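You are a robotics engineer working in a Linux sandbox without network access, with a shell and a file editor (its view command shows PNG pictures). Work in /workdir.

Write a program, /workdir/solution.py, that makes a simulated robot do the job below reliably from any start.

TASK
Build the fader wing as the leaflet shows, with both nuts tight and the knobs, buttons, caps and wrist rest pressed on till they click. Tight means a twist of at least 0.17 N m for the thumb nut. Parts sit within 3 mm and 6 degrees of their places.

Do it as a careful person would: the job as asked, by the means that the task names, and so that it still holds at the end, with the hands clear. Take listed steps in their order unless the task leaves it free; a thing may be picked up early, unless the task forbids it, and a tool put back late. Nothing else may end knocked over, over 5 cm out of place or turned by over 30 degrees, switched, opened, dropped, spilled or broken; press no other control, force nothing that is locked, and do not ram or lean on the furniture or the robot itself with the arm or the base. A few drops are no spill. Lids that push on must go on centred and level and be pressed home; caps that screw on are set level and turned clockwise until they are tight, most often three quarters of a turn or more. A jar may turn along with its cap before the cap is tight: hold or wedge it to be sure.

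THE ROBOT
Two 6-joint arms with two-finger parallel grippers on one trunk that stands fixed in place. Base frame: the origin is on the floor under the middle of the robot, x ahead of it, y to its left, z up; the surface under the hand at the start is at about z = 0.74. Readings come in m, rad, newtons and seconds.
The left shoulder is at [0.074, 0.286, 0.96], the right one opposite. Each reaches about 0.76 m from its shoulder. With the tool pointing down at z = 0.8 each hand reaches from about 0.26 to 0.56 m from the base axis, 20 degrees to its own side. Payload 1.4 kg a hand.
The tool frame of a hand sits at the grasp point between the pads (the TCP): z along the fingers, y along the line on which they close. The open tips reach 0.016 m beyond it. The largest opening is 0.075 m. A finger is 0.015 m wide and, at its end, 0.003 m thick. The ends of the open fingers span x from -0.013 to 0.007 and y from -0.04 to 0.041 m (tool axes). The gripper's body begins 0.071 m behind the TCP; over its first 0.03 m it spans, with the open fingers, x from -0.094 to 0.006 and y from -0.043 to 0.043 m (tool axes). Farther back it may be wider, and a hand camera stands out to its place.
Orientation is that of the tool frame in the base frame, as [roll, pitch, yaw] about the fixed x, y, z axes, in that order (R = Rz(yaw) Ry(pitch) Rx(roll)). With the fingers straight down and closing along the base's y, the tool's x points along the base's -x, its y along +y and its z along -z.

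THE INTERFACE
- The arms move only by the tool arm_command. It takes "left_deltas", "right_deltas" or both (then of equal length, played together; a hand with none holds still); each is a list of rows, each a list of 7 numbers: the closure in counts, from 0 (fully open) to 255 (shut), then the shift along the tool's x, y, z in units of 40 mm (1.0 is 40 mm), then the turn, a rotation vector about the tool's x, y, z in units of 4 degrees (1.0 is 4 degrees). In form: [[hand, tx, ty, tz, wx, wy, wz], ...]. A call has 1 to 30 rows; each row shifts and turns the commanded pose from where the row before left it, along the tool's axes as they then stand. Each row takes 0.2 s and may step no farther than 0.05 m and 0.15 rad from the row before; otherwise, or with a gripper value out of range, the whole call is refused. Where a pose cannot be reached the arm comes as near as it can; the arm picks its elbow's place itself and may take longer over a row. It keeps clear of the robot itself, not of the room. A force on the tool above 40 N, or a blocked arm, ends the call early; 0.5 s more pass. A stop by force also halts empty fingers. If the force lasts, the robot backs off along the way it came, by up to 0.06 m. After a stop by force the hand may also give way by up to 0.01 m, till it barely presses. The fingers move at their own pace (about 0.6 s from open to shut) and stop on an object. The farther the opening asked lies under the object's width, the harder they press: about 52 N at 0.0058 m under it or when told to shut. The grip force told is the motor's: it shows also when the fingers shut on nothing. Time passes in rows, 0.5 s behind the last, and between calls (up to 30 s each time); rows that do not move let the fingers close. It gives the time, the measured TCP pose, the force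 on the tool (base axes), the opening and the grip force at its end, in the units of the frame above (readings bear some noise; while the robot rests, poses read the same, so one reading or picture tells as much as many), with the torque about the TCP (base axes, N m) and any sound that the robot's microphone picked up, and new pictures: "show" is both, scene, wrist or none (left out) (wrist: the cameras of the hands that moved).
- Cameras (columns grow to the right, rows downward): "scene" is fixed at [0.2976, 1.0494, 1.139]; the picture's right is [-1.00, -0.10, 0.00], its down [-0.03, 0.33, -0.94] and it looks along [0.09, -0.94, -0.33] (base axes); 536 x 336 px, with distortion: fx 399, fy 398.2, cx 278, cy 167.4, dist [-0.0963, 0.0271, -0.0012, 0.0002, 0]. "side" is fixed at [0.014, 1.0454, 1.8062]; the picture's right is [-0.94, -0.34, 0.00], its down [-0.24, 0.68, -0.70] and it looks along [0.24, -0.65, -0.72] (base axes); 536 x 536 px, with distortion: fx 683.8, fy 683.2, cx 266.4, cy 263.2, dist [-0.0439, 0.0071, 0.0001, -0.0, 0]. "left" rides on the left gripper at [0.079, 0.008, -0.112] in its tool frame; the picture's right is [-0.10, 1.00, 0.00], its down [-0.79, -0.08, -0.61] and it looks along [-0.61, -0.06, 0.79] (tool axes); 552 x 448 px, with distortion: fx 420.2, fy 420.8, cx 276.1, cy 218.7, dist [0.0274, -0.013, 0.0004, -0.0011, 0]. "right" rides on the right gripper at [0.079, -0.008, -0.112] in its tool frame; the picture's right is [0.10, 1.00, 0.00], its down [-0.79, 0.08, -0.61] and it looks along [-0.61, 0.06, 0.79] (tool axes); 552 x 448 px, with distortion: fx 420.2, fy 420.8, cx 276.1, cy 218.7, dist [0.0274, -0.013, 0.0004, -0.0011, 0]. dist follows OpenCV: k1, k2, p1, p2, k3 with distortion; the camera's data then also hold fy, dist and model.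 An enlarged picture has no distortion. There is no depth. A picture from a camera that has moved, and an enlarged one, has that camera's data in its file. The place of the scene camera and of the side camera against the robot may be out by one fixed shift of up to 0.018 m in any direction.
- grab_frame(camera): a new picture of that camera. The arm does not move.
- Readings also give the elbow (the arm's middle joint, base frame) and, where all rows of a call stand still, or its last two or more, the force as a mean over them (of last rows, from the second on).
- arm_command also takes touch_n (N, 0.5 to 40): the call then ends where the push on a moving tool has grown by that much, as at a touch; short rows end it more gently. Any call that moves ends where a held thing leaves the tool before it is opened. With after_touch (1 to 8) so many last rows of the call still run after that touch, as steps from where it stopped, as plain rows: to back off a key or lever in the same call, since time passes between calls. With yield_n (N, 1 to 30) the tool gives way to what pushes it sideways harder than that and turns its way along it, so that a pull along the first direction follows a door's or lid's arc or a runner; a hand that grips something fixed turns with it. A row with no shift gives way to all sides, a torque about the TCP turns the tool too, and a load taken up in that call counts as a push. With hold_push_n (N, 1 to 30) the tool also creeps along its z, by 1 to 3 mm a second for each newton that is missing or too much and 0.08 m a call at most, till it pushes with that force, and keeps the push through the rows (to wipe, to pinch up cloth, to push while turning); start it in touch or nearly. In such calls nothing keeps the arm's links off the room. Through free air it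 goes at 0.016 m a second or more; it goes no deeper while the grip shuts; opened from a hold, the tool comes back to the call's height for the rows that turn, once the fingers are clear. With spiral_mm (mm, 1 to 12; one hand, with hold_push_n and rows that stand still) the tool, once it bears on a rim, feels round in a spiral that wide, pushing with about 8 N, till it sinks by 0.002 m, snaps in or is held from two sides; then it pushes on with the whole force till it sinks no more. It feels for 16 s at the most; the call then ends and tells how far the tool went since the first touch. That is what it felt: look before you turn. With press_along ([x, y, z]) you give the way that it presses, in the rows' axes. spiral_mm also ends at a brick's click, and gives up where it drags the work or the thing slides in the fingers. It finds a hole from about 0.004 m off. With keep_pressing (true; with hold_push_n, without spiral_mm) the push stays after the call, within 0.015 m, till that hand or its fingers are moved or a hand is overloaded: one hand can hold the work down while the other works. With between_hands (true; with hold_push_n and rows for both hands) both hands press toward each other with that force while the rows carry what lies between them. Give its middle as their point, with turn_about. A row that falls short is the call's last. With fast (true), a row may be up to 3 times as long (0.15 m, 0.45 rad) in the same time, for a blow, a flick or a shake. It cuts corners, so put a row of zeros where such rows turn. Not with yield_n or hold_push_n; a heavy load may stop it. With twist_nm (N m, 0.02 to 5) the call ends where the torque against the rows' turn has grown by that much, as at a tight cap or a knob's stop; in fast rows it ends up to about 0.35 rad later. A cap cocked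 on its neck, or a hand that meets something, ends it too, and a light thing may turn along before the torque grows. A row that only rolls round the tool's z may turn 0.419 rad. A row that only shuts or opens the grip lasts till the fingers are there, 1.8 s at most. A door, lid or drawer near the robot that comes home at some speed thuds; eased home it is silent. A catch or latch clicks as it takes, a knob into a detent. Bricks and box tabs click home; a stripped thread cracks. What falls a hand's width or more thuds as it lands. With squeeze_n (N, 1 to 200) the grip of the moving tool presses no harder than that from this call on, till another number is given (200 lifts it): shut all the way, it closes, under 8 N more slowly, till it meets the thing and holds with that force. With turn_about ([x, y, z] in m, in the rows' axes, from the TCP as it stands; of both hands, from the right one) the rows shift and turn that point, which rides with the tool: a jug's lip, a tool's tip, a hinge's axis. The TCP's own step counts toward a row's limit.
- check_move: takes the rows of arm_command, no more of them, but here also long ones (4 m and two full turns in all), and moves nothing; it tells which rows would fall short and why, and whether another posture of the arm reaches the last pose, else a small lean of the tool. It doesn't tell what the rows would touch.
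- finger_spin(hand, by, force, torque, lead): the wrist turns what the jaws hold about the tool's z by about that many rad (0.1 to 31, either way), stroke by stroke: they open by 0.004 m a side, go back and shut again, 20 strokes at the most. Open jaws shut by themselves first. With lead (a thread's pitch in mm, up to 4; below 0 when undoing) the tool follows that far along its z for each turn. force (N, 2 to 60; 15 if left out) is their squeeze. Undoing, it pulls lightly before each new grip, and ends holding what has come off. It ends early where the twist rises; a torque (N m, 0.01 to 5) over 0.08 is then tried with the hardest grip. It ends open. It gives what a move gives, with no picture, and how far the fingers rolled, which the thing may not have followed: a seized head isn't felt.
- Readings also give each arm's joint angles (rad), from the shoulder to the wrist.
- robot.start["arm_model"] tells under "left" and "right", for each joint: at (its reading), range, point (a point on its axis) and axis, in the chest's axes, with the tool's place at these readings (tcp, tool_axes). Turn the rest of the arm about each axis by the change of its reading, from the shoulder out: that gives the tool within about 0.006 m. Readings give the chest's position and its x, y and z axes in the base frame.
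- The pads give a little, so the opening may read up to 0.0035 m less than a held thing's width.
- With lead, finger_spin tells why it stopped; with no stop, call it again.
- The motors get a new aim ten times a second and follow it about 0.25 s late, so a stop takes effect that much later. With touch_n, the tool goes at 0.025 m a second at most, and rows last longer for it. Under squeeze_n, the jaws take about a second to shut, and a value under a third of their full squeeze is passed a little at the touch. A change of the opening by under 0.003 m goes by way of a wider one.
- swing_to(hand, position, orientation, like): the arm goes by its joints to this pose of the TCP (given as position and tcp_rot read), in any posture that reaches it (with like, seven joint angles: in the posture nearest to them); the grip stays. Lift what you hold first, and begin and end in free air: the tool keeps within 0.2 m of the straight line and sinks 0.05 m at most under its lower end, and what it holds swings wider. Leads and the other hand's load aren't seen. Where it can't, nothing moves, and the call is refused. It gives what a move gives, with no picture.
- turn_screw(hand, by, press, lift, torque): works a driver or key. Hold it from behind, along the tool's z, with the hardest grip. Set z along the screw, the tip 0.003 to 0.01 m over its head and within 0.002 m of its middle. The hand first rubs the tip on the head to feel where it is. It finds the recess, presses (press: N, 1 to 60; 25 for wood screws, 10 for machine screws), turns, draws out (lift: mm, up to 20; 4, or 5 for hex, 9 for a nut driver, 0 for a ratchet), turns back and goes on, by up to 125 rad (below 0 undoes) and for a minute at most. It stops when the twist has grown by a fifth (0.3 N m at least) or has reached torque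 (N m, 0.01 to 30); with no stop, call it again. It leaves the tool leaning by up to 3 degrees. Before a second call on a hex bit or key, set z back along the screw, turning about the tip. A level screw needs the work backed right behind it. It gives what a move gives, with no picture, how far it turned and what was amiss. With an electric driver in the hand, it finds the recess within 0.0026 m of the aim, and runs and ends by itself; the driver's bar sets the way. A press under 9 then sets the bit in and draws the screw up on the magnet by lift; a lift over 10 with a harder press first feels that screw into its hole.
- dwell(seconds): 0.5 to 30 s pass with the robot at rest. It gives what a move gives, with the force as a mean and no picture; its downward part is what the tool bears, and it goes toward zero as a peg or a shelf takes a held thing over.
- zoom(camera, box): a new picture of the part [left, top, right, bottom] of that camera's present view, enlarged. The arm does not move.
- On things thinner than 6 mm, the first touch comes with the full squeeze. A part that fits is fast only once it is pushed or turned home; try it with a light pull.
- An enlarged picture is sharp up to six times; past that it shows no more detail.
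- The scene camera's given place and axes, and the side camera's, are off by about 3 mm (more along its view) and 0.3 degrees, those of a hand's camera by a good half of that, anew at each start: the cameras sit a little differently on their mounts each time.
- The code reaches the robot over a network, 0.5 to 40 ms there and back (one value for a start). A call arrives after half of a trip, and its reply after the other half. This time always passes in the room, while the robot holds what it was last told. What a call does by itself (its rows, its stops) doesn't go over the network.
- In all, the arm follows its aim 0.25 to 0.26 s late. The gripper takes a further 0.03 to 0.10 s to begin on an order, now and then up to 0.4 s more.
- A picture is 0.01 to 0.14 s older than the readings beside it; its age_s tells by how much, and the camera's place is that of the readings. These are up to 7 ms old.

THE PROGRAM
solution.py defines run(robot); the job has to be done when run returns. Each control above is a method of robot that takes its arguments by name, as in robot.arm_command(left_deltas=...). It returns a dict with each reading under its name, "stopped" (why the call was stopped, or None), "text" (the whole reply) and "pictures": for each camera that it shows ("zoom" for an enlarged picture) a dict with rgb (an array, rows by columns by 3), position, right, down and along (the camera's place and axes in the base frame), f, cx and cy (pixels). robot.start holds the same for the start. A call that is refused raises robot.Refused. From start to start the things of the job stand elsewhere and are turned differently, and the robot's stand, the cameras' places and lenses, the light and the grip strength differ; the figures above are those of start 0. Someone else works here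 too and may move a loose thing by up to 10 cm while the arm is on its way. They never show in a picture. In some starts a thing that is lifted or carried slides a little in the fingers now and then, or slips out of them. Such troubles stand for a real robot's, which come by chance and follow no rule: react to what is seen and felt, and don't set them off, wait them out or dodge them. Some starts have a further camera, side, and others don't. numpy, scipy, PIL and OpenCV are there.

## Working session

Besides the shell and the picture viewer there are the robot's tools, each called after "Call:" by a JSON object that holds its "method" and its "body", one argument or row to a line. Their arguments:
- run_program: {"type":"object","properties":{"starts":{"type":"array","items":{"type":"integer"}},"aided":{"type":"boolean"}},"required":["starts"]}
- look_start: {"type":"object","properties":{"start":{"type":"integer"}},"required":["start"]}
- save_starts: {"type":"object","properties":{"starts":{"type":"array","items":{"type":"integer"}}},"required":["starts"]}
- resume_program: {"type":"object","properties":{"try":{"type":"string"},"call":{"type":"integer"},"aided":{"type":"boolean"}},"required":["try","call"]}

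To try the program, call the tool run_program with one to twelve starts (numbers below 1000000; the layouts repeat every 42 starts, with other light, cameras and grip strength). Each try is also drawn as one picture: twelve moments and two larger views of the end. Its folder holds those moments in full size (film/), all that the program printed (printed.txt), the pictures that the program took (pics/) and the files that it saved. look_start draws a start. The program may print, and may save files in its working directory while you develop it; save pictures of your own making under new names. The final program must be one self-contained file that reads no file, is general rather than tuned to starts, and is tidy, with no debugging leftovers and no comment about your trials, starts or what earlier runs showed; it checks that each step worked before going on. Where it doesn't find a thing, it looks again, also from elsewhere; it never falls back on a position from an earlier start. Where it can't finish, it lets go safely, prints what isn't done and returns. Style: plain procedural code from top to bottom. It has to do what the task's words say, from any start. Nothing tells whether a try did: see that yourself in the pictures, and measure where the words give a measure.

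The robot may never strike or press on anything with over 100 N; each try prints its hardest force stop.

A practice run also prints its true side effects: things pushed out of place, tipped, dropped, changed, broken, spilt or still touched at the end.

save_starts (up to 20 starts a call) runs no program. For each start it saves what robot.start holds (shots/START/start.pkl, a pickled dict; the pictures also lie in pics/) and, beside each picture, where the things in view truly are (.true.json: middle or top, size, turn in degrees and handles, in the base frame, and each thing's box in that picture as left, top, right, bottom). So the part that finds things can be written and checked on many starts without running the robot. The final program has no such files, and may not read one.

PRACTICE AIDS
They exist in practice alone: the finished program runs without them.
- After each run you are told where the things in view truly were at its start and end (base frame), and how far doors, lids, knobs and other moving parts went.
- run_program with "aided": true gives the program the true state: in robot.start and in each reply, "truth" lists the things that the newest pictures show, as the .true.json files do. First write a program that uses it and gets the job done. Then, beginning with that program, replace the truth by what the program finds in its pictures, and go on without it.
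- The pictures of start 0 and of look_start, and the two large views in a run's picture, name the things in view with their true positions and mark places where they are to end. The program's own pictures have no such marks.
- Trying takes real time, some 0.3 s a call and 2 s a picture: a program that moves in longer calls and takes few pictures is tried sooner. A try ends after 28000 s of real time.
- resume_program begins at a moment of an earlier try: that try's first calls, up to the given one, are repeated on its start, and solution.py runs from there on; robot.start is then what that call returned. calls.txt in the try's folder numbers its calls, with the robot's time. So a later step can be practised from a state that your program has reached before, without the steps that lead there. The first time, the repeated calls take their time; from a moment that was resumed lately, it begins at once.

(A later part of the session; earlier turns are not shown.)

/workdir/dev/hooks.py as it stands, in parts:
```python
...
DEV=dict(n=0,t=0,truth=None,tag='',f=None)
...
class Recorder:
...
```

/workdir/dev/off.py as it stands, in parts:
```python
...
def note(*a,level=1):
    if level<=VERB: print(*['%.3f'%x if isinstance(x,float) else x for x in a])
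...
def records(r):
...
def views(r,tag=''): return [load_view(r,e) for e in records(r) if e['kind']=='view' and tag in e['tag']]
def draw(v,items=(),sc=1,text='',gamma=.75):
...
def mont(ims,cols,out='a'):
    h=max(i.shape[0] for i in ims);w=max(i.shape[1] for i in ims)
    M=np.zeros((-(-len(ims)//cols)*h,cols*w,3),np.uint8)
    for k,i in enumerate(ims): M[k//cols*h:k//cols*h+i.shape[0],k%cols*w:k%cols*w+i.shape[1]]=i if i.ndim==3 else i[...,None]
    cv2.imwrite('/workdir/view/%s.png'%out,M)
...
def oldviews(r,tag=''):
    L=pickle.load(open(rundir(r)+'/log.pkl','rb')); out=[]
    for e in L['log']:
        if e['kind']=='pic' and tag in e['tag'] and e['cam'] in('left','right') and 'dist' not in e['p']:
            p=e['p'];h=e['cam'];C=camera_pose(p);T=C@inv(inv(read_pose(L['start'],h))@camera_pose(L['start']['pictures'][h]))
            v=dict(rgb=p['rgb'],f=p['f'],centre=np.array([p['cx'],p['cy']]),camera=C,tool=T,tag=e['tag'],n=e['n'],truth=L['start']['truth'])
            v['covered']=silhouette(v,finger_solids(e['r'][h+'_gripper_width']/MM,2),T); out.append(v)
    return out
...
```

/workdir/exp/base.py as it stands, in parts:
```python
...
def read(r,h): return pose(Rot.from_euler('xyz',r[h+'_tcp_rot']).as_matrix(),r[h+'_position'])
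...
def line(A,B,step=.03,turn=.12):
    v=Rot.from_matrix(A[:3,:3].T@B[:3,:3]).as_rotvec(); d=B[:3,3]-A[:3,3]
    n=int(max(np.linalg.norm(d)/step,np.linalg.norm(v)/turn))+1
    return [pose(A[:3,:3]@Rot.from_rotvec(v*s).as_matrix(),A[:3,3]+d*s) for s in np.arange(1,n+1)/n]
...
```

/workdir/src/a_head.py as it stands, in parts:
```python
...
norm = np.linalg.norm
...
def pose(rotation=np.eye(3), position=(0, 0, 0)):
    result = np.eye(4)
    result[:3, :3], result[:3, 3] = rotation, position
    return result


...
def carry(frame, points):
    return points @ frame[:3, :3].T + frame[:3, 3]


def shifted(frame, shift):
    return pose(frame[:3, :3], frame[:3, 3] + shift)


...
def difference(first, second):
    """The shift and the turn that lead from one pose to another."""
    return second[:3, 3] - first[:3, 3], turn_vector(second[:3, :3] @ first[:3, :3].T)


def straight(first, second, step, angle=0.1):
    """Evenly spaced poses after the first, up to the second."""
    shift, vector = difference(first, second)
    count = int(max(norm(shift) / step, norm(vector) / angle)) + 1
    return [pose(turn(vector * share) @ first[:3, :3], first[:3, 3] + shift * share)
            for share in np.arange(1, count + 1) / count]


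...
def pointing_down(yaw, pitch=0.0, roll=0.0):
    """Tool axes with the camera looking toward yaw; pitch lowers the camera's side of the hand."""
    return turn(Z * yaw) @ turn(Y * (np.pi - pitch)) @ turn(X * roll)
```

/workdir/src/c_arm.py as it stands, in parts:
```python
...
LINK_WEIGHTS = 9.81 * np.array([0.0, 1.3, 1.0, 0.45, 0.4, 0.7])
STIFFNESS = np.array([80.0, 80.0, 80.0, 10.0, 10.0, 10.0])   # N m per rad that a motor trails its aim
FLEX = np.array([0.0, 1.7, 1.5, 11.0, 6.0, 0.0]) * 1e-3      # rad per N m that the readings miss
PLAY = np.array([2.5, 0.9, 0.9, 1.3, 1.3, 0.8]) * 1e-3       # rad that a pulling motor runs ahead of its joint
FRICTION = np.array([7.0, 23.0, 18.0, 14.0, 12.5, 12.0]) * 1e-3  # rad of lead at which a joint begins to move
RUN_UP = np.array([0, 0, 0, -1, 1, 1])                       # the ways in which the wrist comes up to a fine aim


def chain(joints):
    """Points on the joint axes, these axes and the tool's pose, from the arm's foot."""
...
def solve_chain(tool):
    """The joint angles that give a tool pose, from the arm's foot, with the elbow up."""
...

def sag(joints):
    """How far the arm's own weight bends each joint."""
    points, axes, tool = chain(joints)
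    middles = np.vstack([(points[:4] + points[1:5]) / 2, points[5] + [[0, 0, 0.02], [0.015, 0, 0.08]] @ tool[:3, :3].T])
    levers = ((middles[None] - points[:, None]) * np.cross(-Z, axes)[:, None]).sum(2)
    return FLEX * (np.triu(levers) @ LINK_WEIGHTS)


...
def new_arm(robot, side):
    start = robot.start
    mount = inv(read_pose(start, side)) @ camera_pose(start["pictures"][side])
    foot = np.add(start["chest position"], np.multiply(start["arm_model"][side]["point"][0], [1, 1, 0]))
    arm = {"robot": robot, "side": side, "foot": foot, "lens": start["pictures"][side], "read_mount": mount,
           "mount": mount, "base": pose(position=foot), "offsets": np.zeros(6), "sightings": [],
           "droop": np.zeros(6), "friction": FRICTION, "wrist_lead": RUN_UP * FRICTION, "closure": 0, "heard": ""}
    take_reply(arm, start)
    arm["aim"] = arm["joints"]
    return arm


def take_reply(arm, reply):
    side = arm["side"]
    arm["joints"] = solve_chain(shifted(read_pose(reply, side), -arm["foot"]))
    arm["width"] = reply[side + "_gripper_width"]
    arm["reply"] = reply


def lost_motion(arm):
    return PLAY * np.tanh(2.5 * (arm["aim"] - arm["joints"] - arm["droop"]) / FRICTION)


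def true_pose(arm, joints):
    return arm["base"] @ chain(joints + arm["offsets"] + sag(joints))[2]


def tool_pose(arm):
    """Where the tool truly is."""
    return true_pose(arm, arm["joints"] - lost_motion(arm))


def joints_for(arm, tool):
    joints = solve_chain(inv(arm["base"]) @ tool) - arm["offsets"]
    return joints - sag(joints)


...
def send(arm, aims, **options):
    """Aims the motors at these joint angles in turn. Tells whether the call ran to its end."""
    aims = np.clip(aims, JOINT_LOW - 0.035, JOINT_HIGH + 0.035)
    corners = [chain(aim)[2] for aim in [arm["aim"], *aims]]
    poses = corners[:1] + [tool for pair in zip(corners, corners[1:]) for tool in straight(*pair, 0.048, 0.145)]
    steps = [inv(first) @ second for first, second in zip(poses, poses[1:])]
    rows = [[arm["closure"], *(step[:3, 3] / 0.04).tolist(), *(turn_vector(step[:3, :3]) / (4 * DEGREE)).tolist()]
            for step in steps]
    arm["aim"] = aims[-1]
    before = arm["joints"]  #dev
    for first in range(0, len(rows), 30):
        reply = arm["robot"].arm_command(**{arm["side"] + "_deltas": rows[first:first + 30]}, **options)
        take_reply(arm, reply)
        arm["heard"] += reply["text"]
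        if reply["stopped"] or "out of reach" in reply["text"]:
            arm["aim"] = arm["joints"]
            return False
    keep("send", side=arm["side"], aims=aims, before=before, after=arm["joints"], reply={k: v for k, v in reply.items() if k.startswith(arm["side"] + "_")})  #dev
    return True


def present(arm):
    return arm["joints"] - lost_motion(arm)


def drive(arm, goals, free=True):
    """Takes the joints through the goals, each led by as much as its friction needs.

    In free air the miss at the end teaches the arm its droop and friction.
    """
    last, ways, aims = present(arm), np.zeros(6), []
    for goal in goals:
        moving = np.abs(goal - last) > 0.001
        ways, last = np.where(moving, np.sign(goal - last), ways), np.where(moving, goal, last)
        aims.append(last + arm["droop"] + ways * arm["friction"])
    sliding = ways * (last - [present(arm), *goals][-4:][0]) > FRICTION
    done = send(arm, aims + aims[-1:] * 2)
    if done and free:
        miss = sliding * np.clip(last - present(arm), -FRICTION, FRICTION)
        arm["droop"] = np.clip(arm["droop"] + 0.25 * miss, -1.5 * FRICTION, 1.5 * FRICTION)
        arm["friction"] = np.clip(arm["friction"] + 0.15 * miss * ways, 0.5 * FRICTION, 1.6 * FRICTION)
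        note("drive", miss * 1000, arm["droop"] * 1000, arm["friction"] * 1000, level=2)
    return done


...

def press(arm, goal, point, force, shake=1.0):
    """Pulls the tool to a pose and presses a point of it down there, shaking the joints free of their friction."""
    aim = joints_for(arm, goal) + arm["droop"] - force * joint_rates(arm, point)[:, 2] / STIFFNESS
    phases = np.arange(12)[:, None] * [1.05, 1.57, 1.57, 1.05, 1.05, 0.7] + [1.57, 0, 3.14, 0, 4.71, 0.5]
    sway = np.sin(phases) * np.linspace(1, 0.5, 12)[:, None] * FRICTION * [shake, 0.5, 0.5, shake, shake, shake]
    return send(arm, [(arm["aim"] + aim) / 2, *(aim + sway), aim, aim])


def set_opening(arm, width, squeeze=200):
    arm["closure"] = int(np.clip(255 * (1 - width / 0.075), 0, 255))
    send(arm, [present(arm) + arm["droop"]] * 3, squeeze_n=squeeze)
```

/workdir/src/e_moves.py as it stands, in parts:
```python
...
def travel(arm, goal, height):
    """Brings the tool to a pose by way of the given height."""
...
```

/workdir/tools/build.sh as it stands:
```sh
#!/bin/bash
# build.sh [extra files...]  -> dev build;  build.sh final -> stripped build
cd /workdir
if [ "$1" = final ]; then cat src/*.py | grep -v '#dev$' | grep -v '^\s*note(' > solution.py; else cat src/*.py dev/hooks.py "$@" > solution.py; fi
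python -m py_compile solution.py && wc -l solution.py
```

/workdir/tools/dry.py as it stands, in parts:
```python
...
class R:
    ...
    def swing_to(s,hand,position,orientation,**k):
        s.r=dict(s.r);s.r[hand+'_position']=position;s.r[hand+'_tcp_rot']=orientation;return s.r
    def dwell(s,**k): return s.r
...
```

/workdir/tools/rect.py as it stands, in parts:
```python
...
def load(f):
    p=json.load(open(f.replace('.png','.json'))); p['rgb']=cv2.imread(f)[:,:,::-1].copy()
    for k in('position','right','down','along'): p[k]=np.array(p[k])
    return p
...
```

```bash
cd /workdir && cat > /tmp/p.py <<'E'
exec(open('/workdir/dev/off.py').read())
np.set_printoptions(precision=0)
for r in('017_start6','017_start13'):
    S=[e for e in records(r) if e['kind']=='send']; out={}
    for e in S:
        P,A,T=chain(e['after']); J=np.c_[np.cross(A,T[:3,3]-P),A]; w=np.r_[e['reply'].get('left_mean force',e['reply']['left_ft_force']),e['reply']['left_moment']]
        e['lf']=-J@w/STIFFNESS*1000; e['l']=(e['aims'][-1]-e['after'])*1000; e['g']=sag(e['after'])[1:4]/FLEX[1:4]
    print(r)
    for k in range(0,len(S),23):
        B=S[k:k+23]; print(B[1]['tag'],'g',np.round(B[1]['g']*10),'force-lead minus aim-lead',np.mean([e['lf']-e['l'] for e in B],0))
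        for j in(1,2,3): print('   J%d up'%(j+1),np.array([e['l'][j] for e in B[1:13:2]]),'down',np.array([e['l'][j] for e in B[2:13:2]]))
        print('   ramp',np.array([(e['after']-B[12]['after'])[1]*1000 for e in B[13:]]))
E
python /tmp/p.py
```

```text
017_start6
up 0.22 0.004 g [50. 45. -1.] force-lead minus aim-lead [  0.  -3.  -0. -15.  -1.   0.]
   J2 up [-23. -28. -16. -21. -19. -22.] down [13.  9. 14. 14. 15. 10.]
   J3 up [-15. -11. -23. -18. -19. -14.] down [13. 13.  9.  9.  6.  8.]
   J4 up [ 8.  7. 18. 12. 13.  7.] down [-9. -7. -1. -5. -3. -2.]
   ramp [-1. -0.  0.  3.  7. 20. 21. 37. 38. 41.]
up 0.30 0.004 g [74. 46. -1.] force-lead minus aim-lead [ -3.  -4.  -2. -21.  -6.  -1.]
   J2 up [-26. -31. -23. -23. -21. -24.] down [16. 14. 14. 19. 11. 13.]
   J3 up [-15. -10. -19. -16. -20. -14.] down [17. 18. 19. 12. 10. 13.]
   J4 up [ 8.  6. 15. 12. 13. 11.] down [ -9. -10. -11.  -6.  -3. -10.]
   ramp [ 0.  1.  1.  2.  6. 14. 16. 29. 31. 35.]
up 0.38 0.004 g [98. 49. -1.] force-lead minus aim-lead [ -4.  -6.  -5. -28.  -2.  -4.]
   J2 up [-30. -35. -33. -27. -17. -23.] down [16. 12. 22. 12. 19. 13.]
   J3 up [-14.  -7.  -6. -16. -17. -16.] down [20. 21. 12. 28.  8. 14.]
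   J4 up [ 8.  4.  1. 12. 17. 10.] down [-13. -11.  -6. -16.  -5.  -7.]
   ramp [-1.  0.  0.  1.  2. 12. 18. 21. 29. 29.]
up 0.45 0.004 g [120.  50.  -1.] force-lead minus aim-lead [ -2.   6. -23. -30.  -4.  -0.]
   J2 up [-41. -16. -39. -36. -37. -33.] down [-14. -15. -15. -15. -32.  -6.]
   J3 up [12.  5.  8. 10. -3. -2.] down [25. 29. 23. 27. 30. 32.]
   J4 up [1. 3. 0. 4. 7. 7.] down [ -8. -11. -13. -16. -15. -13.]
   ramp [ 1.  1. -0. 11.  9. 21. 23. 31. 43. 43.]
up 0.52 0.004 g [123.  55.   4.] force-lead minus aim-lead [  0.   1.  -7. -32.  -0.   1.]
   J2 up [-41. -18. -40. -13. -28. -37.] down [-14. -35.  -6.  -6.  13. -29.]
   J3 up [ -7. -21.  -0. -16. -30.  -2.] down [16. 25.  4. 19. 32. 23.]
   J4 up [12. 21.  5. 20. 28.  7.] down [ -7. -13.  -2.  -9. -14. -11.]
   ramp [ 2.  3.  4.  3. 11. 12. 11. 31. 32. 33.]
up 0.38 0.004 g [98. 49. -1.] force-lead minus aim-lead [ -4.  -6.   4. -25.   5.  -3.]
   J2 up [-29. -23. -21. -26. -20. -23.] down [17. 23. 21. 19. 17. 11.]
   J3 up [-21. -32. -30. -25. -27. -26.] down [13.  5.  9. 14.  0. 12.]
   J4 up [16. 26. 24. 20. 22. 22.] down [-2.  5. -2. -4.  8. -2.]
   ramp [ 0. -0.  1.  1.  5.  5. 15. 16. 30. 31.]
017_start13
up 0.22 0.004 g [50. 45. -1.] force-lead minus aim-lead [  0.  -2.  -2. -11.  -2.   0.]
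   J2 up [-20. -16. -24. -20. -14. -24.] down [ 8. 10.  9. 11. 14.  8.]
   J3 up [-15. -20.  -9. -12. -13. -11.] down [15. 14. 15. 14. 10. 12.]
   J4 up [ 9. 12.  7.  7. 16.  8.] down [-12. -11. -13.  -8.  -9.  -9.]
   ramp [ 1.  1.  1.  2. 10. 18. 19. 29. 42. 41.]
up 0.30 0.004 g [74. 46. -1.] force-lead minus aim-lead [  1.  -3.  -6. -25.  -2.   3.]
   J2 up [-26. -28. -29. -25. -27. -27.] down [11. 11. 10. 16. 11.  8.]
   J3 up [-13. -12.  -9. -12. -12. -13.] down [23. 20. 19. 13. 11. 17.]
   J4 up [ 9. 10.  6. 16.  7. 10.] down [-17. -12. -12.  -8.  -6. -14.]
   ramp [-1. -0.  0.  5.  8. 13. 22. 31. 30. 37.]
up 0.38 0.004 g [98. 49. -1.] force-lead minus aim-lead [ -0.  -6.  -5. -26.   3.   1.]
   J2 up [-32. -34. -29. -31. -20. -23.] down [12. 14. 14. 16. 19. 18.]
   J3 up [-15.  -9. -12. -11. -11. -20.] down [23. 26. 22. 21. 13.  8.]
   J4 up [12.  8. 10.  5. 12. 14.] down [-13. -21. -18. -17.  -7.  -8.]
   ramp [-1. -1. -1.  0.  1. 11. 10. 21. 32. 34.]
up 0.45 0.004 g [119.  50.  -1.] force-lead minus aim-lead [ -2. -18.   3. -48.  -6.   3.]
   J2 up [-1. 19. 16. 20. -7. 14.] down [26. 27. 26. 21.  0. 23.]
   J3 up [-21. -22. -15. -28. -34.  -8.] down [ 4. -0.  7. 17. -1.  9.]
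   J4 up [12. 15. 11. 21. 22.  5.] down [-2.  3. -5. -9. -0. -4.]
   ramp [ 1. -1.  0.  1.  2.  1.  9. 10. 14. 34.]
up 0.52 0.004 g [123.  55.   4.] force-lead minus aim-lead [ -3. -20.  13. -55.  -7.   3.]
   J2 up [-4. -2. 19. 18. -5. 20.] down [26. 28. 26. 24. 25. 25.]
   J3 up [-44. -39. -34. -28. -37. -51.] down [ -0.  -4.   1.   8. -16.   2.]
   J4 up [31. 29. 33. 18. 31. 41.] down [-2.  1. -1. -8.  1. -2.]
   ramp [-4. -1. -1.  0. -0. -0.  5. 11. 20. 19.]
up 0.38 0.004 g [98. 49. -1.] force-lead minus aim-lead [ -1.  -4.  -4. -29.   2.   4.]
   J2 up [-33. -33. -33. -33. -26. -26.] down [14. 19. 17. 14. 18. 15.]
   J3 up [-12. -13.  -9. -13. -17. -16.] down [22. 13. 10. 17.  8. 14.]
   J4 up [ 9. 10.  8. 11. 16. 15.] down [-13.  -5.  -3. -10.  -5.  -8.]
   ramp [ 0. -0.  1.  0.  2. 14. 14. 26. 27. 39.]
```

```bash
cd /workdir && cat runs/017_start*/log.txt | cut -c1-300 | head -5; cat > dev/x4.py <<'E'
def run(robot):
    robot=Recorder(robot); arm=new_arm(robot,'left'); rng=np.random.default_rng(0)
    def feel(tag):
        r=robot.dwell(seconds=6); take_reply(arm,r); note(tag,r['left_mean force'],np.r_[difference(chain(arm['joints'])[2],chain(arm['aim'])[2])]*1000)
    def sync():
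        T=shifted(chain(arm['aim'])[2],arm['foot']); t=arm['reply']['time_s']
        r=robot.swing_to(hand='left',position=T[:3,3].tolist(),orientation=Rotation.from_matrix(T[:3,:3]).as_euler('xyz').tolist(),like=arm['reply']['left_joint angles']); feel('  synced %.1fs'%(r['time_s']-t))
    T=pose(pointing_down(0),(.40,.2,.86)); drive(arm,[joints_for(arm,t) for t in straight(tool_pose(arm),T,.02)],False)
    send(arm,[arm['joints']]*2); feel('start'); sync(); q=arm['aim']; T=chain(q)[2]
    for k in range(1,9): send(arm,[solve_chain(shifted(T,Z*.0004*k))]); feel('z step')
    send(arm,[q]); feel('back'); sync()
    for rep in range(3):
        for k in range(20): send(arm,[q+rng.uniform(-1,1,6)*FRICTION*.7 for _ in range(3)])
        send(arm,[q]); feel('after small'); sync()
    for rep in range(4):
        for k in range(5): travel(arm,pose(pointing_down(rng.uniform(-1.4,1.4),rng.uniform(0,.3)),[rng.uniform(.3,.42),rng.uniform(.1,.45),rng.uniform(.86,.92)]),.87)
        travel(arm,shifted(T,arm['foot']),.87); send(arm,[arm['joints']]); feel('after big'); sync()
E
tools/build.sh dev/x4.py
```

```text
715 solution.pycat: 'runs/017_start*/log.txt': No such file or directory
```

Call:
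{"method": "run_program", "body": {
  "starts": [6],
  "aided": true
}}

```text
start 6: the program ran to its end; ended at 350 s after 137 calls; force stops 0; side effects: none; picture: runs/018_start6/film.png
truly, at the start (base frame, m): fader wing chassis middle [0.44, 0.28, 0.775], turned -90.0 degrees; face plate middle [0.474, 0.55, 0.758], turned -90.0 degrees; motor fader middle [0.525, 0.105, 0.768], turned -88.0 degrees; motor fader middle [0.525, 0.05, 0.768], turned -93.0 degrees; motor fader middle [0.525, -0.142, 0.764], turned 54.0 degrees; motor fader middle [0.525, -0.06, 0.768], turned -92.0 degrees; wrist rest middle [0.264, 0.576, 0.755], turned -88.0 degrees; fader cap middle [0.269, 0.068, 0.747], turned -2.0 degrees; mute button middle [0.262, 0.137, 0.746], turned -170.0 degrees; green knob middle [0.318, -0.098, 0.758], turned -176.0 degrees; fader cap middle [0.27, -0.089, 0.752], turned -121.0 degrees; mute button middle [0.688, -0.014, 0.746], turned 120.0 degrees; red knob middle [0.586, -0.003, 0.758], turned -92.0 degrees; fader cap middle [0.406, -0.161, 0.747], turned -96.0 degrees; mute button middle [0.267, 0.285, 0.748], turned 115.0 degrees; blue knob middle [0.271, -0.177, 0.749], turned -97.0 degrees
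truly, at the end (base frame, m): fader wing chassis middle [0.44, 0.28, 0.775], turned -90.0 degrees; face plate middle [0.474, 0.55, 0.758], turned -90.0 degrees; motor fader middle [0.525, 0.105, 0.768], turned -88.0 degrees; motor fader middle [0.525, 0.05, 0.768], turned -93.0 degrees; motor fader middle [0.525, -0.142, 0.764], turned 54.0 degrees; motor fader middle [0.525, -0.06, 0.768], turned -92.0 degrees; wrist rest middle [0.264, 0.576, 0.755], turned -88.0 degrees; fader cap middle [0.269, 0.068, 0.747], turned -2.0 degrees; mute button middle [0.262, 0.137, 0.746], turned -170.0 degrees; green knob middle [0.318, -0.098, 0.758], turned -176.0 degrees; fader cap middle [0.27, -0.089, 0.752], turned -121.0 degrees; mute button middle [0.688, -0.014, 0.746], turned 120.0 degrees; red knob middle [0.586, -0.003, 0.758], turned -92.0 degrees; fader cap middle [0.406, -0.161, 0.747], turned -96.0 degrees; mute button middle [0.267, 0.285, 0.748], turned 115.0 degrees; blue knob middle [0.271, -0.177, 0.749], turned -97.0 degrees
```

```bash
cd /workdir && grep -v '^    \.\. ' runs/018_start6/log.txt | tr -s ' ' | cut -c1-160
```

```text
[3] start [-0.47, 0.32, 0.16] [ 0.3 -0.4 0.2 0. 0. -0. ]
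[5] synced 0.7s [-0.52, 0.31, -0.11] [ 0.3 -0.4 0.1 0. 0. -0. ]
[7] z step [-0.43, 0.31, -0.06] [ 0.1 -0.6 0.4 0. 0. -0. ]
[9] z step [-0.29, 0.11, -0.23] [ 0. -0.8 0.7 0. 0. -2. ]
[11] z step [-0.3, 0.07, -0.34] [-0.1 -0.8 1. 0. 0. -2. ]
[13] z step [-0.16, -0.02, -0.02] [-0.1 -0.7 1.3 0. 0. -2. ]
[15] z step [0.39, 0.0, -0.35] [-0.1 -0.5 1.4 0. 0. -0. ]
[17] z step [0.27, 0.04, -0.27] [-0.1 -0.5 1.7 0. 0. -0. ]
[19] z step [-0.74, 0.18, -0.51] [-0.3 -0.6 1.9 -0. 2. -0. ]
[21] z step [-0.63, 0.21, -0.56] [-0.4 -0.5 2.1 -0. 2. -0. ]
[23] back [0.46, -0.02, 0.38] [-0.5 -0.2 -0.8 -0. 2. -0. ]
[25] synced 0.7s [0.45, -0.2, 0.3] [-0.3 -0.2 -0.7 -0. 2. -0. ]
[47] after small [-1.0, 0.34, -0.05] [ 0.3 -0.3 -0.3 -2.2 -2. -4. ]
[49] synced 0.7s [-1.03, 0.22, -0.05] [ 0.2 -0.3 -0.3 -2.2 -2. -4. ]
[71] after small [-0.08, 0.12, 0.1] [ 1.7 0.1 0.2 -3.2 -5. -0.1]
[73] synced 0.7s [-0.04, 0.11, -0.02] [ 1.6 0.2 0.2 -3.2 -5. -0.1]
[95] after small [-0.7, 0.22, -0.12] [ 0.3 0.1 0. -1.2 -1. -2. ]
[97] synced 0.7s [-0.76, 0.23, -0.09] [ 0.2 0.1 0. -1.2 -1. -2. ]
[105] after big [0.76, -0.36, 0.28] [ 0.1 0.7 -0.3 2. 0. 2.3]
[107] synced 0.7s [0.56, -0.26, 0.31] [ 0.2 0.6 -0.2 2. 0. 2.3]
[115] after big [-0.31, 0.07, 0.09] [ 0. 0.3 -0.4 -1. 2. 2. ]
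[117] synced 0.7s [-0.24, -0.07, 0.1] [-0.1 0.3 -0.4 -1. 2. 2. ]
[125] after big [1.15, -0.06, 0.31] [ 0.3 -0. -0.3 2. 0. 0.1]
[127] synced 0.7s [0.03, 0.08, 0.06] [ 0.3 -0.1 -0.3 2. 0. 0.1]
[135] after big [0.03, -0.11, 0.33] [ 0.1 0.8 -0.3 1. -0. 3. ]
[137] synced 0.7s [0.46, -0.14, 0.11] [ 0.3 0.7 -0.4 1. -2. 2. ]
```

```bash
cd /workdir
python - <<'E'
s=open('src/c_arm.py').read()
s=s.replace('''FRICTION = np.array([7.0, 23.0, 18.0, 14.0, 12.5, 12.0]) * 1e-3  # rad of lead at which a joint begins to move
RUN_UP = np.array([0, 0, 0, -1, 1, 1])                       # the ways in which the wrist comes up to a fine aim
''','''FRICTION = np.array([7.5, 10.5, 10, 11, 13, 11]) * 1e-3      # rad of lead that keeps an unloaded joint moving
''')
s=s.replace('''def sag(joints):
    """How far the arm's own weight bends each joint."""''','''def burden(joints):
    """The torque of the arm's own weight on each joint."""''').replace('return FLEX * (np.triu(levers) @ LINK_WEIGHTS)','return np.triu(levers) @ LINK_WEIGHTS').replace('sag(joints)','FLEX * burden(joints)')
s=s.replace('"droop": np.zeros(6), "friction": FRICTION, "wrist_lead": RUN_UP * FRICTION, "closure": 0, "heard": ""}','"load": 0.0, "sticking": np.full((2, 6), 1.7), "closure": 0, "heard": ""}')
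s=s.replace('''    arm["reply"] = reply
''','''    arm["heard"] += str(reply.get("heard", ""))
    torques = burden(arm["joints"])
    carried = arm["load"] * joint_rates(arm, true_pose(arm, arm["joints"])[:3, 3])[:, 2]
    arm["friction"] = FRICTION + 1.15e-3 * np.abs(torques - carried)
    arm["droop"] = carried / STIFFNESS - 0.6e-3 * torques * [0, 1, 0, 0, 0, 0]
    arm["bend"] = -FLEX * carried
    arm["reply"] = reply
''').replace('''        arm["heard"] += reply["text"]
''','')
s=s.replace('''    return PLAY * np.tanh(2.5 * (arm["aim"] - arm["joints"] - arm["droop"]) / FRICTION)''','''    """How far the joints lag behind their readings by gear play and under a load."""
    return PLAY * np.tanh(2.5 * (arm["aim"] - arm["joints"] - arm["droop"]) / arm["friction"]) - arm["bend"]''')
i=s.index('def drive');j=s.index('def press')
s=s[:i]+'''def at_ease(arm):
    """The aim at which no motor pulls on its joint."""
    return arm["joints"] + arm["droop"]


def drive(arm, goals):
    """Takes the joints through the goals, each led by as much as its friction needs."""
    last, ways, aims = present(arm), np.zeros(6), []
    for goal in goals:
        moving = np.abs(goal - last) > 0.001
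        ways, last = np.where(moving, np.sign(goal - last), ways), np.where(moving, goal, last)
        aims.append(last - arm["bend"] + arm["droop"] + ways * arm["friction"])
    return send(arm, aims + aims[-1:] * 2)


def glide(arm, goal, step=0.008):
    """Moves the tool on a straight line."""
    return drive(arm, [joints_for(arm, tool) for tool in straight(tool_pose(arm), goal, step, 0.06)])


def joint_rates(arm, point):
    """For each joint, how a point that rides on the tool shifts and turns with it."""
    points, axes, _ = chain(arm["joints"] + arm["offsets"])
    return np.c_[np.cross(axes, point - carry(arm["base"], points)), axes]


def nudge(arm, change):
    """Moves joints by less than they jump when they break loose, with a short tug. Learns how hard each sticks."""
    before, ways, ease = present(arm), np.sign(change), at_ease(arm)
    cells = (ways > 0).astype(int), np.arange(6)
    send(arm, [ease + ways * arm["sticking"][cells] * arm["friction"] + 1.6 * change, ease, ease])
    short = ways * (change + before - present(arm)) / arm["friction"]
    arm["sticking"][cells] = np.clip(arm["sticking"][cells] + np.clip(short, -0.3, 0.3), 0.8, 3.2)
    note("nudge", change * 1000, (present(arm) - before) * 1000, arm["sticking"][cells], level=2)


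def line_up(arm, held, goal, tolerance):
    """Nudges a frame that rides on the tool to a goal. The tolerances are sideways, in height and in yaw."""
    for _ in range(14):
        now = tool_pose(arm) @ held
        shift, vector = difference(now, goal)
        note("line_up", shift * 1000, vector * 1000, level=2)
        wrong = np.array([norm(shift[:2]), abs(shift[2]), abs(vector[2])]) > tolerance
        if not wrong.any() or norm(vector[:2]) > 0.09:
            return not wrong.any()
        joints, rows = ([1, 3, 4, 5], [0, 1, 2, 5]) if wrong[1] else ([3, 4, 5], [0, 1, 5])
        change = np.zeros(6)
        change[joints] = np.linalg.solve(joint_rates(arm, now[:3, 3])[joints][:, rows].T, np.r_[shift, vector][rows])
        nudge(arm, np.clip(change, -0.02, 0.02) * (np.abs(change) > [0, 0, 0, 0.0006, 0.0008, tolerance[2] / 2]))
    return False


'''+s[j:]
s=s.replace('[present(arm) + arm["droop"]] * 3','[at_ease(arm)] * 3').replace('[:, None] * FRICTION * [shake','[:, None] * arm["friction"] * [shake')
open('src/c_arm.py','w').write(s)
E
cat > dev/x4.py <<'E'
def run(robot):
    robot=Recorder(robot); arm=new_arm(robot,'left'); rng=np.random.default_rng(0)
    for r,az,yaw,pitch in((.24,-.3,-1.57,0),(.3,0,0,0),(.38,-.3,1.57,0),(.42,0,0,0),(.47,-.3,0,.25),(.52,-.6,-.6,.45)):
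        T=pose(pointing_down(yaw,pitch),arm['foot']*[1,1,0]+[r*np.cos(az),r*np.sin(az),.84])
        for k in range(3):
            travel(arm,shifted(T,Z*.03),.86); glide(arm,T); n=DEV['n']; e=difference(tool_pose(arm),T)[0]*1000
            ok=line_up(arm,np.eye(4),T,(.0003,.001,.004)); note(r,float(arm['joints'][2]),e,ok,DEV['n']-n,np.r_[difference(tool_pose(arm),T)]*1000)
    note(arm['sticking'].ravel())
E
tools/build.sh dev/x4.py; python tools/dry.py 0
```

```text
693 solution.py
start 0 calls 288 rows 1241 pics 0
```

Call:
{"method": "run_program", "body": {
  "starts": [6,0],
  "aided": true
}}

```text
start 6: the program ran to its end; ended at 197 s after 144 calls; force stops 0; side effects: none; picture: runs/019_start6/film.png
truly, at the start (base frame, m): fader wing chassis middle [0.44, 0.28, 0.775], turned -90.0 degrees; face plate middle [0.474, 0.55, 0.758], turned -90.0 degrees; motor fader middle [0.525, 0.105, 0.768], turned -88.0 degrees; motor fader middle [0.525, 0.05, 0.768], turned -93.0 degrees; motor fader middle [0.525, -0.142, 0.764], turned 54.0 degrees; motor fader middle [0.525, -0.06, 0.768], turned -92.0 degrees; wrist rest middle [0.264, 0.576, 0.755], turned -88.0 degrees; fader cap middle [0.269, 0.068, 0.747], turned -2.0 degrees; mute button middle [0.262, 0.137, 0.746], turned -170.0 degrees; green knob middle [0.318, -0.098, 0.758], turned -176.0 degrees; fader cap middle [0.27, -0.089, 0.752], turned -121.0 degrees; mute button middle [0.688, -0.014, 0.746], turned 120.0 degrees; red knob middle [0.586, -0.003, 0.758], turned -92.0 degrees; fader cap middle [0.406, -0.161, 0.747], turned -96.0 degrees; mute button middle [0.267, 0.285, 0.748], turned 115.0 degrees; blue knob middle [0.271, -0.177, 0.749], turned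 -97.0 degrees
truly, at the end (base frame, m): fader wing chassis middle [0.44, 0.28, 0.775], turned -90.0 degrees; face plate middle [0.474, 0.55, 0.758], turned -90.0 degrees; motor fader middle [0.525, 0.105, 0.768], turned -88.0 degrees; motor fader middle [0.525, 0.05, 0.768], turned -93.0 degrees; motor fader middle [0.525, -0.142, 0.764], turned 54.0 degrees; motor fader middle [0.525, -0.06, 0.768], turned -92.0 degrees; wrist rest middle [0.264, 0.576, 0.755], turned -88.0 degrees; fader cap middle [0.269, 0.068, 0.747], turned -2.0 degrees; mute button middle [0.262, 0.137, 0.746], turned -170.0 degrees; green knob middle [0.318, -0.098, 0.758], turned -176.0 degrees; fader cap middle [0.27, -0.089, 0.752], turned -121.0 degrees; mute button middle [0.688, -0.014, 0.746], turned 120.0 degrees; red knob middle [0.586, -0.003, 0.758], turned -92.0 degrees; fader cap middle [0.406, -0.161, 0.747], turned -96.0 degrees; mute button middle [0.267, 0.285, 0.748], turned 115.0 degrees; blue knob middle [0.271, -0.177, 0.749], turned -97.0 degrees

start 0: the program ran to its end; ended at 204 s after 146 calls; force stops 0; side effects: none; picture: runs/019_start0/film.png
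truly, at the start (base frame, m): fader wing chassis middle [0.39, 0.18, 0.775], turned -90.0 degrees; face plate middle [0.425, 0.45, 0.758], turned -90.0 degrees; motor fader middle [0.475, 0.005, 0.768], turned -88.0 degrees; motor fader middle [0.465, -0.279, 0.759], turned 71.0 degrees; motor fader middle [0.579, -0.201, 0.759], turned -175.0 degrees; motor fader middle [0.474, -0.147, 0.768], turned 93.0 degrees; wrist rest middle [0.238, 0.448, 0.759], turned 88.0 degrees; fader cap middle [0.203, -0.089, 0.747], turned 30.0 degrees; mute button middle [0.377, -0.288, 0.746], turned 91.0 degrees; green knob middle [0.542, 0.066, 0.758], turned 139.0 degrees; fader cap middle [0.486, -0.195, 0.756], turned -175.0 degrees; mute button middle [0.204, 0.151, 0.746], turned 92.0 degrees; red knob middle [0.199, -0.188, 0.749], turned 101.0 degrees; fader cap middle [0.375, -0.105, 0.756], turned -82.0 degrees; mute button middle [0.535, -0.057, 0.755], turned 6.0 degrees; blue knob middle [0.204, 0.043, 0.749], turned 126.0 degrees
truly, at the end (base frame, m): fader wing chassis middle [0.39, 0.18, 0.775], turned -90.0 degrees; face plate middle [0.425, 0.45, 0.758], turned -90.0 degrees; motor fader middle [0.475, 0.005, 0.768], turned -88.0 degrees; motor fader middle [0.465, -0.279, 0.759], turned 71.0 degrees; motor fader middle [0.579, -0.201, 0.759], turned -175.0 degrees; motor fader middle [0.474, -0.147, 0.768], turned 93.0 degrees; wrist rest middle [0.238, 0.448, 0.759], turned 88.0 degrees; fader cap middle [0.203, -0.089, 0.747], turned 30.0 degrees; mute button middle [0.377, -0.288, 0.746], turned 91.0 degrees; green knob middle [0.542, 0.066, 0.758], turned 139.0 degrees; fader cap middle [0.486, -0.195, 0.756], turned -175.0 degrees; mute button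 middle [0.204, 0.151, 0.746], turned 92.0 degrees; red knob middle [0.199, -0.188, 0.749], turned 101.0 degrees; fader cap middle [0.375, -0.105, 0.756], turned -82.0 degrees; mute button middle [0.535, -0.057, 0.755], turned 6.0 degrees; blue knob middle [0.204, 0.043, 0.749], turned 126.0 degrees
```

```bash
cd /workdir && for r in runs/019*; do grep -v '^    \.\. ' $r/log.txt | tr -s ' ' | cut -c1-160; done; grep nudge runs/019_start6/log.txt | tr -s ' ' | sed -n '30,50p' | cut -c4-
```

```text
[5] 0.240 2.302 [ 1.5 -0.2 -0.2] True 3 [0.2 0.1 0.2 1. 4.4 1.4]
[11] 0.240 2.297 [1.3 0.2 0.1] True 4 [-0.1 0. 0.5 -2.3 0.3 -0. ]
[16] 0.240 2.301 [ 1.7 -1.1 0. ] True 3 [ 0.2 -0.2 0.8 5.5 -0.7 0.2]
[22] 0.300 1.911 [ 1.5 0.6 -1.2] True 4 [-0.1 -0. -0.9 -5.4 4.6 -1.5]
[30] 0.300 1.910 [ 1.7 -0.6 -1.1] True 6 [ 0.1 0.1 0.4 -2.1 -0.2 0.5]
[34] 0.300 1.915 [ 1.5 -0.3 -1.5] True 2 [ 0.1 -0.1 -0.7 -2.1 6. -0.8]
[41] 0.380 1.784 [ 1.5 -0.6 -1.1] True 5 [-0.1 -0.1 -0.4 -3.2 5.7 1.8]
[47] 0.380 1.783 [ 1.8 -0.7 -0.9] True 4 [ 0.1 0.3 -0.9 2.8 3. 1.1]
[50] 0.380 1.781 [ 2. -0.5 -1.4] True 1 [-0. -0.2 -0.5 5.5 0.1 -1.9]
[55] 0.420 1.175 [ 1.3 0. -3.4] True 3 [ 0.1 -0.1 0.3 -1.6 -1.2 -1.5]
[70] 0.420 1.185 [ 1.8 0.1 -2.8] True 13 [ 0.1 0.2 0.4 0.8 4. -1.8]
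[78] 0.420 1.185 [ 2.6 -1. -1.9] True 6 [ 0.1 -0.1 -0.7 0.8 5.2 1.2]
[94] 0.470 1.247 [ 1.3 -0.7 -2.8] False 14 [-0.2 0. -1.1 -5.4 3.9 2. ]
[101] 0.470 1.259 [ 2.5 -0.6 -2.9] True 5 [ 0. -0. -0.7 -0.6 7.1 0.7]
[106] 0.470 1.254 [ 2.2 -0.6 -3.4] True 3 [ 0.2 -0. 1. -2.1 2.6 0.5]
[122] 0.520 1.251 [ 1.2 -0.8 -3.7] False 14 [ 0.6 0.2 -0.8 1.3 -4.5 0.6]
[133] 0.520 1.256 [ 2. -1.1 -3.4] True 9 [-0.3 -0. -0.6 2.8 0.4 -0.8]
[146] 0.520 1.260 [ 2.3 -0.5 -3.4] True 11 [-0.2 -0.1 -0.8 1. 4. -0.2]
[146] [1.7 1.5 1.7 3. 1.6 1.6 1.7 2.2 1.7 1.7 1.9 2. ]
[6] 0.240 2.296 [ 0.7 -0. -0.1] True 4 [ 0. -0.1 0.2 1. -2.6 0.9]
[12] 0.240 2.301 [ 1.2 -0.9 0.7] True 4 [ 0.1 -0.2 -1. 7.4 3.7 -0.4]
[15] 0.240 2.300 [ 0.9 -0.5 0.2] True 1 [-0.1 -0.2 0.3 -1.5 3.2 1.3]
[17] 0.300 1.909 [ 0.1 0.2 -0.6] True 0 [ 0.1 0.2 -0.6 -1.8 -0.2 0.6]
[24] 0.300 1.909 [-0.4 -0.2 -0.1] True 5 [ 0.1 0. -0.7 -4.1 0.3 0.7]
[30] 0.300 1.914 [ 0.4 -0.1 -0.8] True 4 [ 0. 0.3 -0.6 -1.1 5.3 1. ]
[34] 0.380 1.775 [-0.3 -0.3 -0.9] True 2 [-0.2 -0.1 -0.2 -7.7 -1.2 0.2]
[37] 0.380 1.786 [-0.2 0.4 -0.8] True 1 [-0.2 0.1 -0.7 -3.4 7.7 -1. ]
[50] 0.380 1.777 [-0.4 -0.3 0.4] True 11 [ 0.1 -0.1 0.3 -5.6 -1.9 3. ]
[61] 0.420 1.180 [-0.2 -0.1 -1.7] True 9 [ 0.1 0. -0.3 -9.8 2.6 1.2]
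[77] 0.420 1.186 [-0.3 0.6 -2. ] False 14 [ 0.4 -0.1 -0.5 -16.2 4.5 -0.4]
[83] 0.420 1.178 [-0.3 1. -1.6] True 4 [ 0.1 -0.1 -0.1 -12.3 1. 0.6]
[90] 0.470 1.253 [-0.1 1.4 -2.3] True 5 [ 0.1 0.1 0.1 -11. 6.4 -2.1]
[102] 0.470 1.252 [-0. 0.7 -1.7] True 10 [ 0.2 0.2 -0.9 -13.2 7.1 0.2]
[118] 0.470 1.244 [-0. 0.7 -2.2] False 14 [ -0.3 0.2 -1. -12. 5. -1.2]
[129] 0.520 1.249 [ 0.4 0.1 -2.9] True 9 [ 0. -0.1 -0.8 -9.9 3.7 -1.1]
[135] 0.520 1.253 [ 0.1 0.5 -2.4] True 4 [-0.3 0.1 0.1 -8.3 5.7 -1. ]
[144] 0.520 1.246 [ 0. 1.7 -2. ] True 7 [ 0.3 0. -0.9 -12. 2.9 0.3]
[144] [1.7 1.8 1.7 1.6 2.1 1.8 1.7 1.8 1.7 1.8 1.7 1.4]
 [48] nudge [ 0. 0. 0. -3.4 5.1 3.8] [-1.8 -1.4 2.5 -7.3 3.4 4.4] [1.7 1.5 1.7 1.1 2.3 1.4]
 [49] nudge [ 0. 0. 0. 0.7 -2.2 -2.3] [-1.6 -0.3 0.4 0.8 -0.6 -1.9] [1.7 1.5 1.7 1.3 1.7 1.7]
 [50] nudge [ 0. 0. 0. -0. -5.2 -0. ] [ 0. 1.3 -2.2 2.2 -5.9 0.9] [1.7 1.5 1.7 1.1 1.6 1.7]
 [53] nudge [ 0. 4.2 0. -1.1 -1. -4.7] [-1.1 4.7 -1.7 -4. -2.5 -8.7] [1.7 1.6 1.7 0.9 1.5 1.4]
 [54] nudge [ 0. 0. 0. 4.4 -1.3 2.9] [-2.5 1.1 -2.7 2.4 0.7 6.2] [1.7 1.5 1.7 1.5 1.6 1.1]
 [55] nudge [ 0. 0. 0. 4.9 -8.7 -5.6] [ 0.5 0.2 0.3 0.5 -5. -3.7] [1.7 1.5 1.7 1.8 1.9 1.6]
 [56] nudge [ 0. 0. 0. 3.9 -2.6 -0. ] [-0.3 -1.8 3. 3.5 -2.8 -0.1] [1.7 1.5 1.7 1.8 1.9 1.6]
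 [57] nudge [ 0. 0. 0. -2. -0. -0.] [-0.8 0.2 -0.4 -0.7 0.7 -0.7] [1.7 1.5 1.7 1. 1.9 1.6]
 [58] nudge [ 0. 0. 0. -1. -3.5 -0. ] [ 0.8 -0.1 -0.3 0.4 -2.5 0.3] [1.7 1.5 1.7 1.1 2. 1.6]
 [59] nudge [ 0. 0. 0. -1. 1. -0.] [-0.4 0.1 0.3 -0.5 2.9 -0.2] [1.7 1.5 1.7 1.2 2.2 1.6]
 [60] nudge [ 0. 0. 0. -0.9 -2.8 -0. ] [-0.1 -1.5 2.4 -3.4 -5.3 -0.1] [1.7 1.5 1.7 0.9 1.8 1.6]
 [61] nudge [ 0. 0. 0. 0. 1.8 -0. ] [ 1.2 0.1 -0.3 0.7 5.7 0.7] [1.7 1.5 1.7 0.9 1.9 1.6]
 [64] nudge [ 0. 4.8 0. -1.1 -4. -0. ] [-2.2 4.1 0.3 -4. -2.6 1.8] [1.7 1.7 1.7 0.8 1.9 1.6]
 [65] nudge [ 0. 0. 0. 2.6 -7.4 -5.4] [-0.3 -0.2 0.3 0.3 -5.4 -3.9] [1.7 1.5 1.7 2. 2.1 1.7]
 [66] nudge [ 0. 0. 0. 2.1 -3.1 -0. ] [-0.7 -1. 1.4 3.4 -1.4 1.8] [1.7 1.5 1.7 1.9 2.2 1.7]
 [67] nudge [ 0. 0. 0. -2.3 -3.5 -4.4] [-0.2 0.5 -1. -4. -4.5 -4.3] [1.7 1.5 1.7 0.8 2.1 1.7]
 [68] nudge [ 0. 0. 0. 2.4 0. -0. ] [-0.1 0.2 -0.2 2. -1.6 0.2] [1.7 1.5 1.7 1.9 2.1 1.7]
 [69] nudge [ 0. 0. 0. 0.6 1.4 -0. ] [ 2.3 -0.3 0.2 4.7 4.2 0. ] [1.7 1.5 1.7 1.6 1.7 1.7]
 [70] nudge [ 0. 0. 0. -3.9 3.7 0. ] [-0.5 1.1 -3.5 -2.2 0.5 -0.9] [1.7 1.5 1.7 1. 1.9 1.7]
 [71] nudge [0. 0. 0. 1.6 1.9 0. ] [-1.3 -1.8 4.4 1.5 2.2 -0.5] [1.7 1.5 1.7 1.7 1.9 1.7]
 [72] nudge [ 0. 0. 0. -4.1 -3.5 0. ] [-0.1 -0.7 1.3 -3.7 -4.1 0.9] [1.7 1.5 1.7 1. 2.1 1.7]
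```

```bash
cd /workdir
cat > /tmp/p.py <<'E'
exec(open('/workdir/dev/off.py').read())
V=[v for v in views('016_start6') if v['n'] in(182,246,252)]
V+=[v for v in oldviews('007_start11') if ' 90 ' in v['tag'] or ' 89 ' in v['tag']][:12]
V+=[v for v in oldviews('008_start19') if 'motor fader 9' in v['tag'] or 'motor fader 8' in v['tag']][:3]
V+=oldviews('007_start11','wr')[2:4]
mont([draw(v,sc=.55,text=v['tag'],gamma=.6) for v in V],5)
E
python /tmp/p.py
```

```text
(no output)
```

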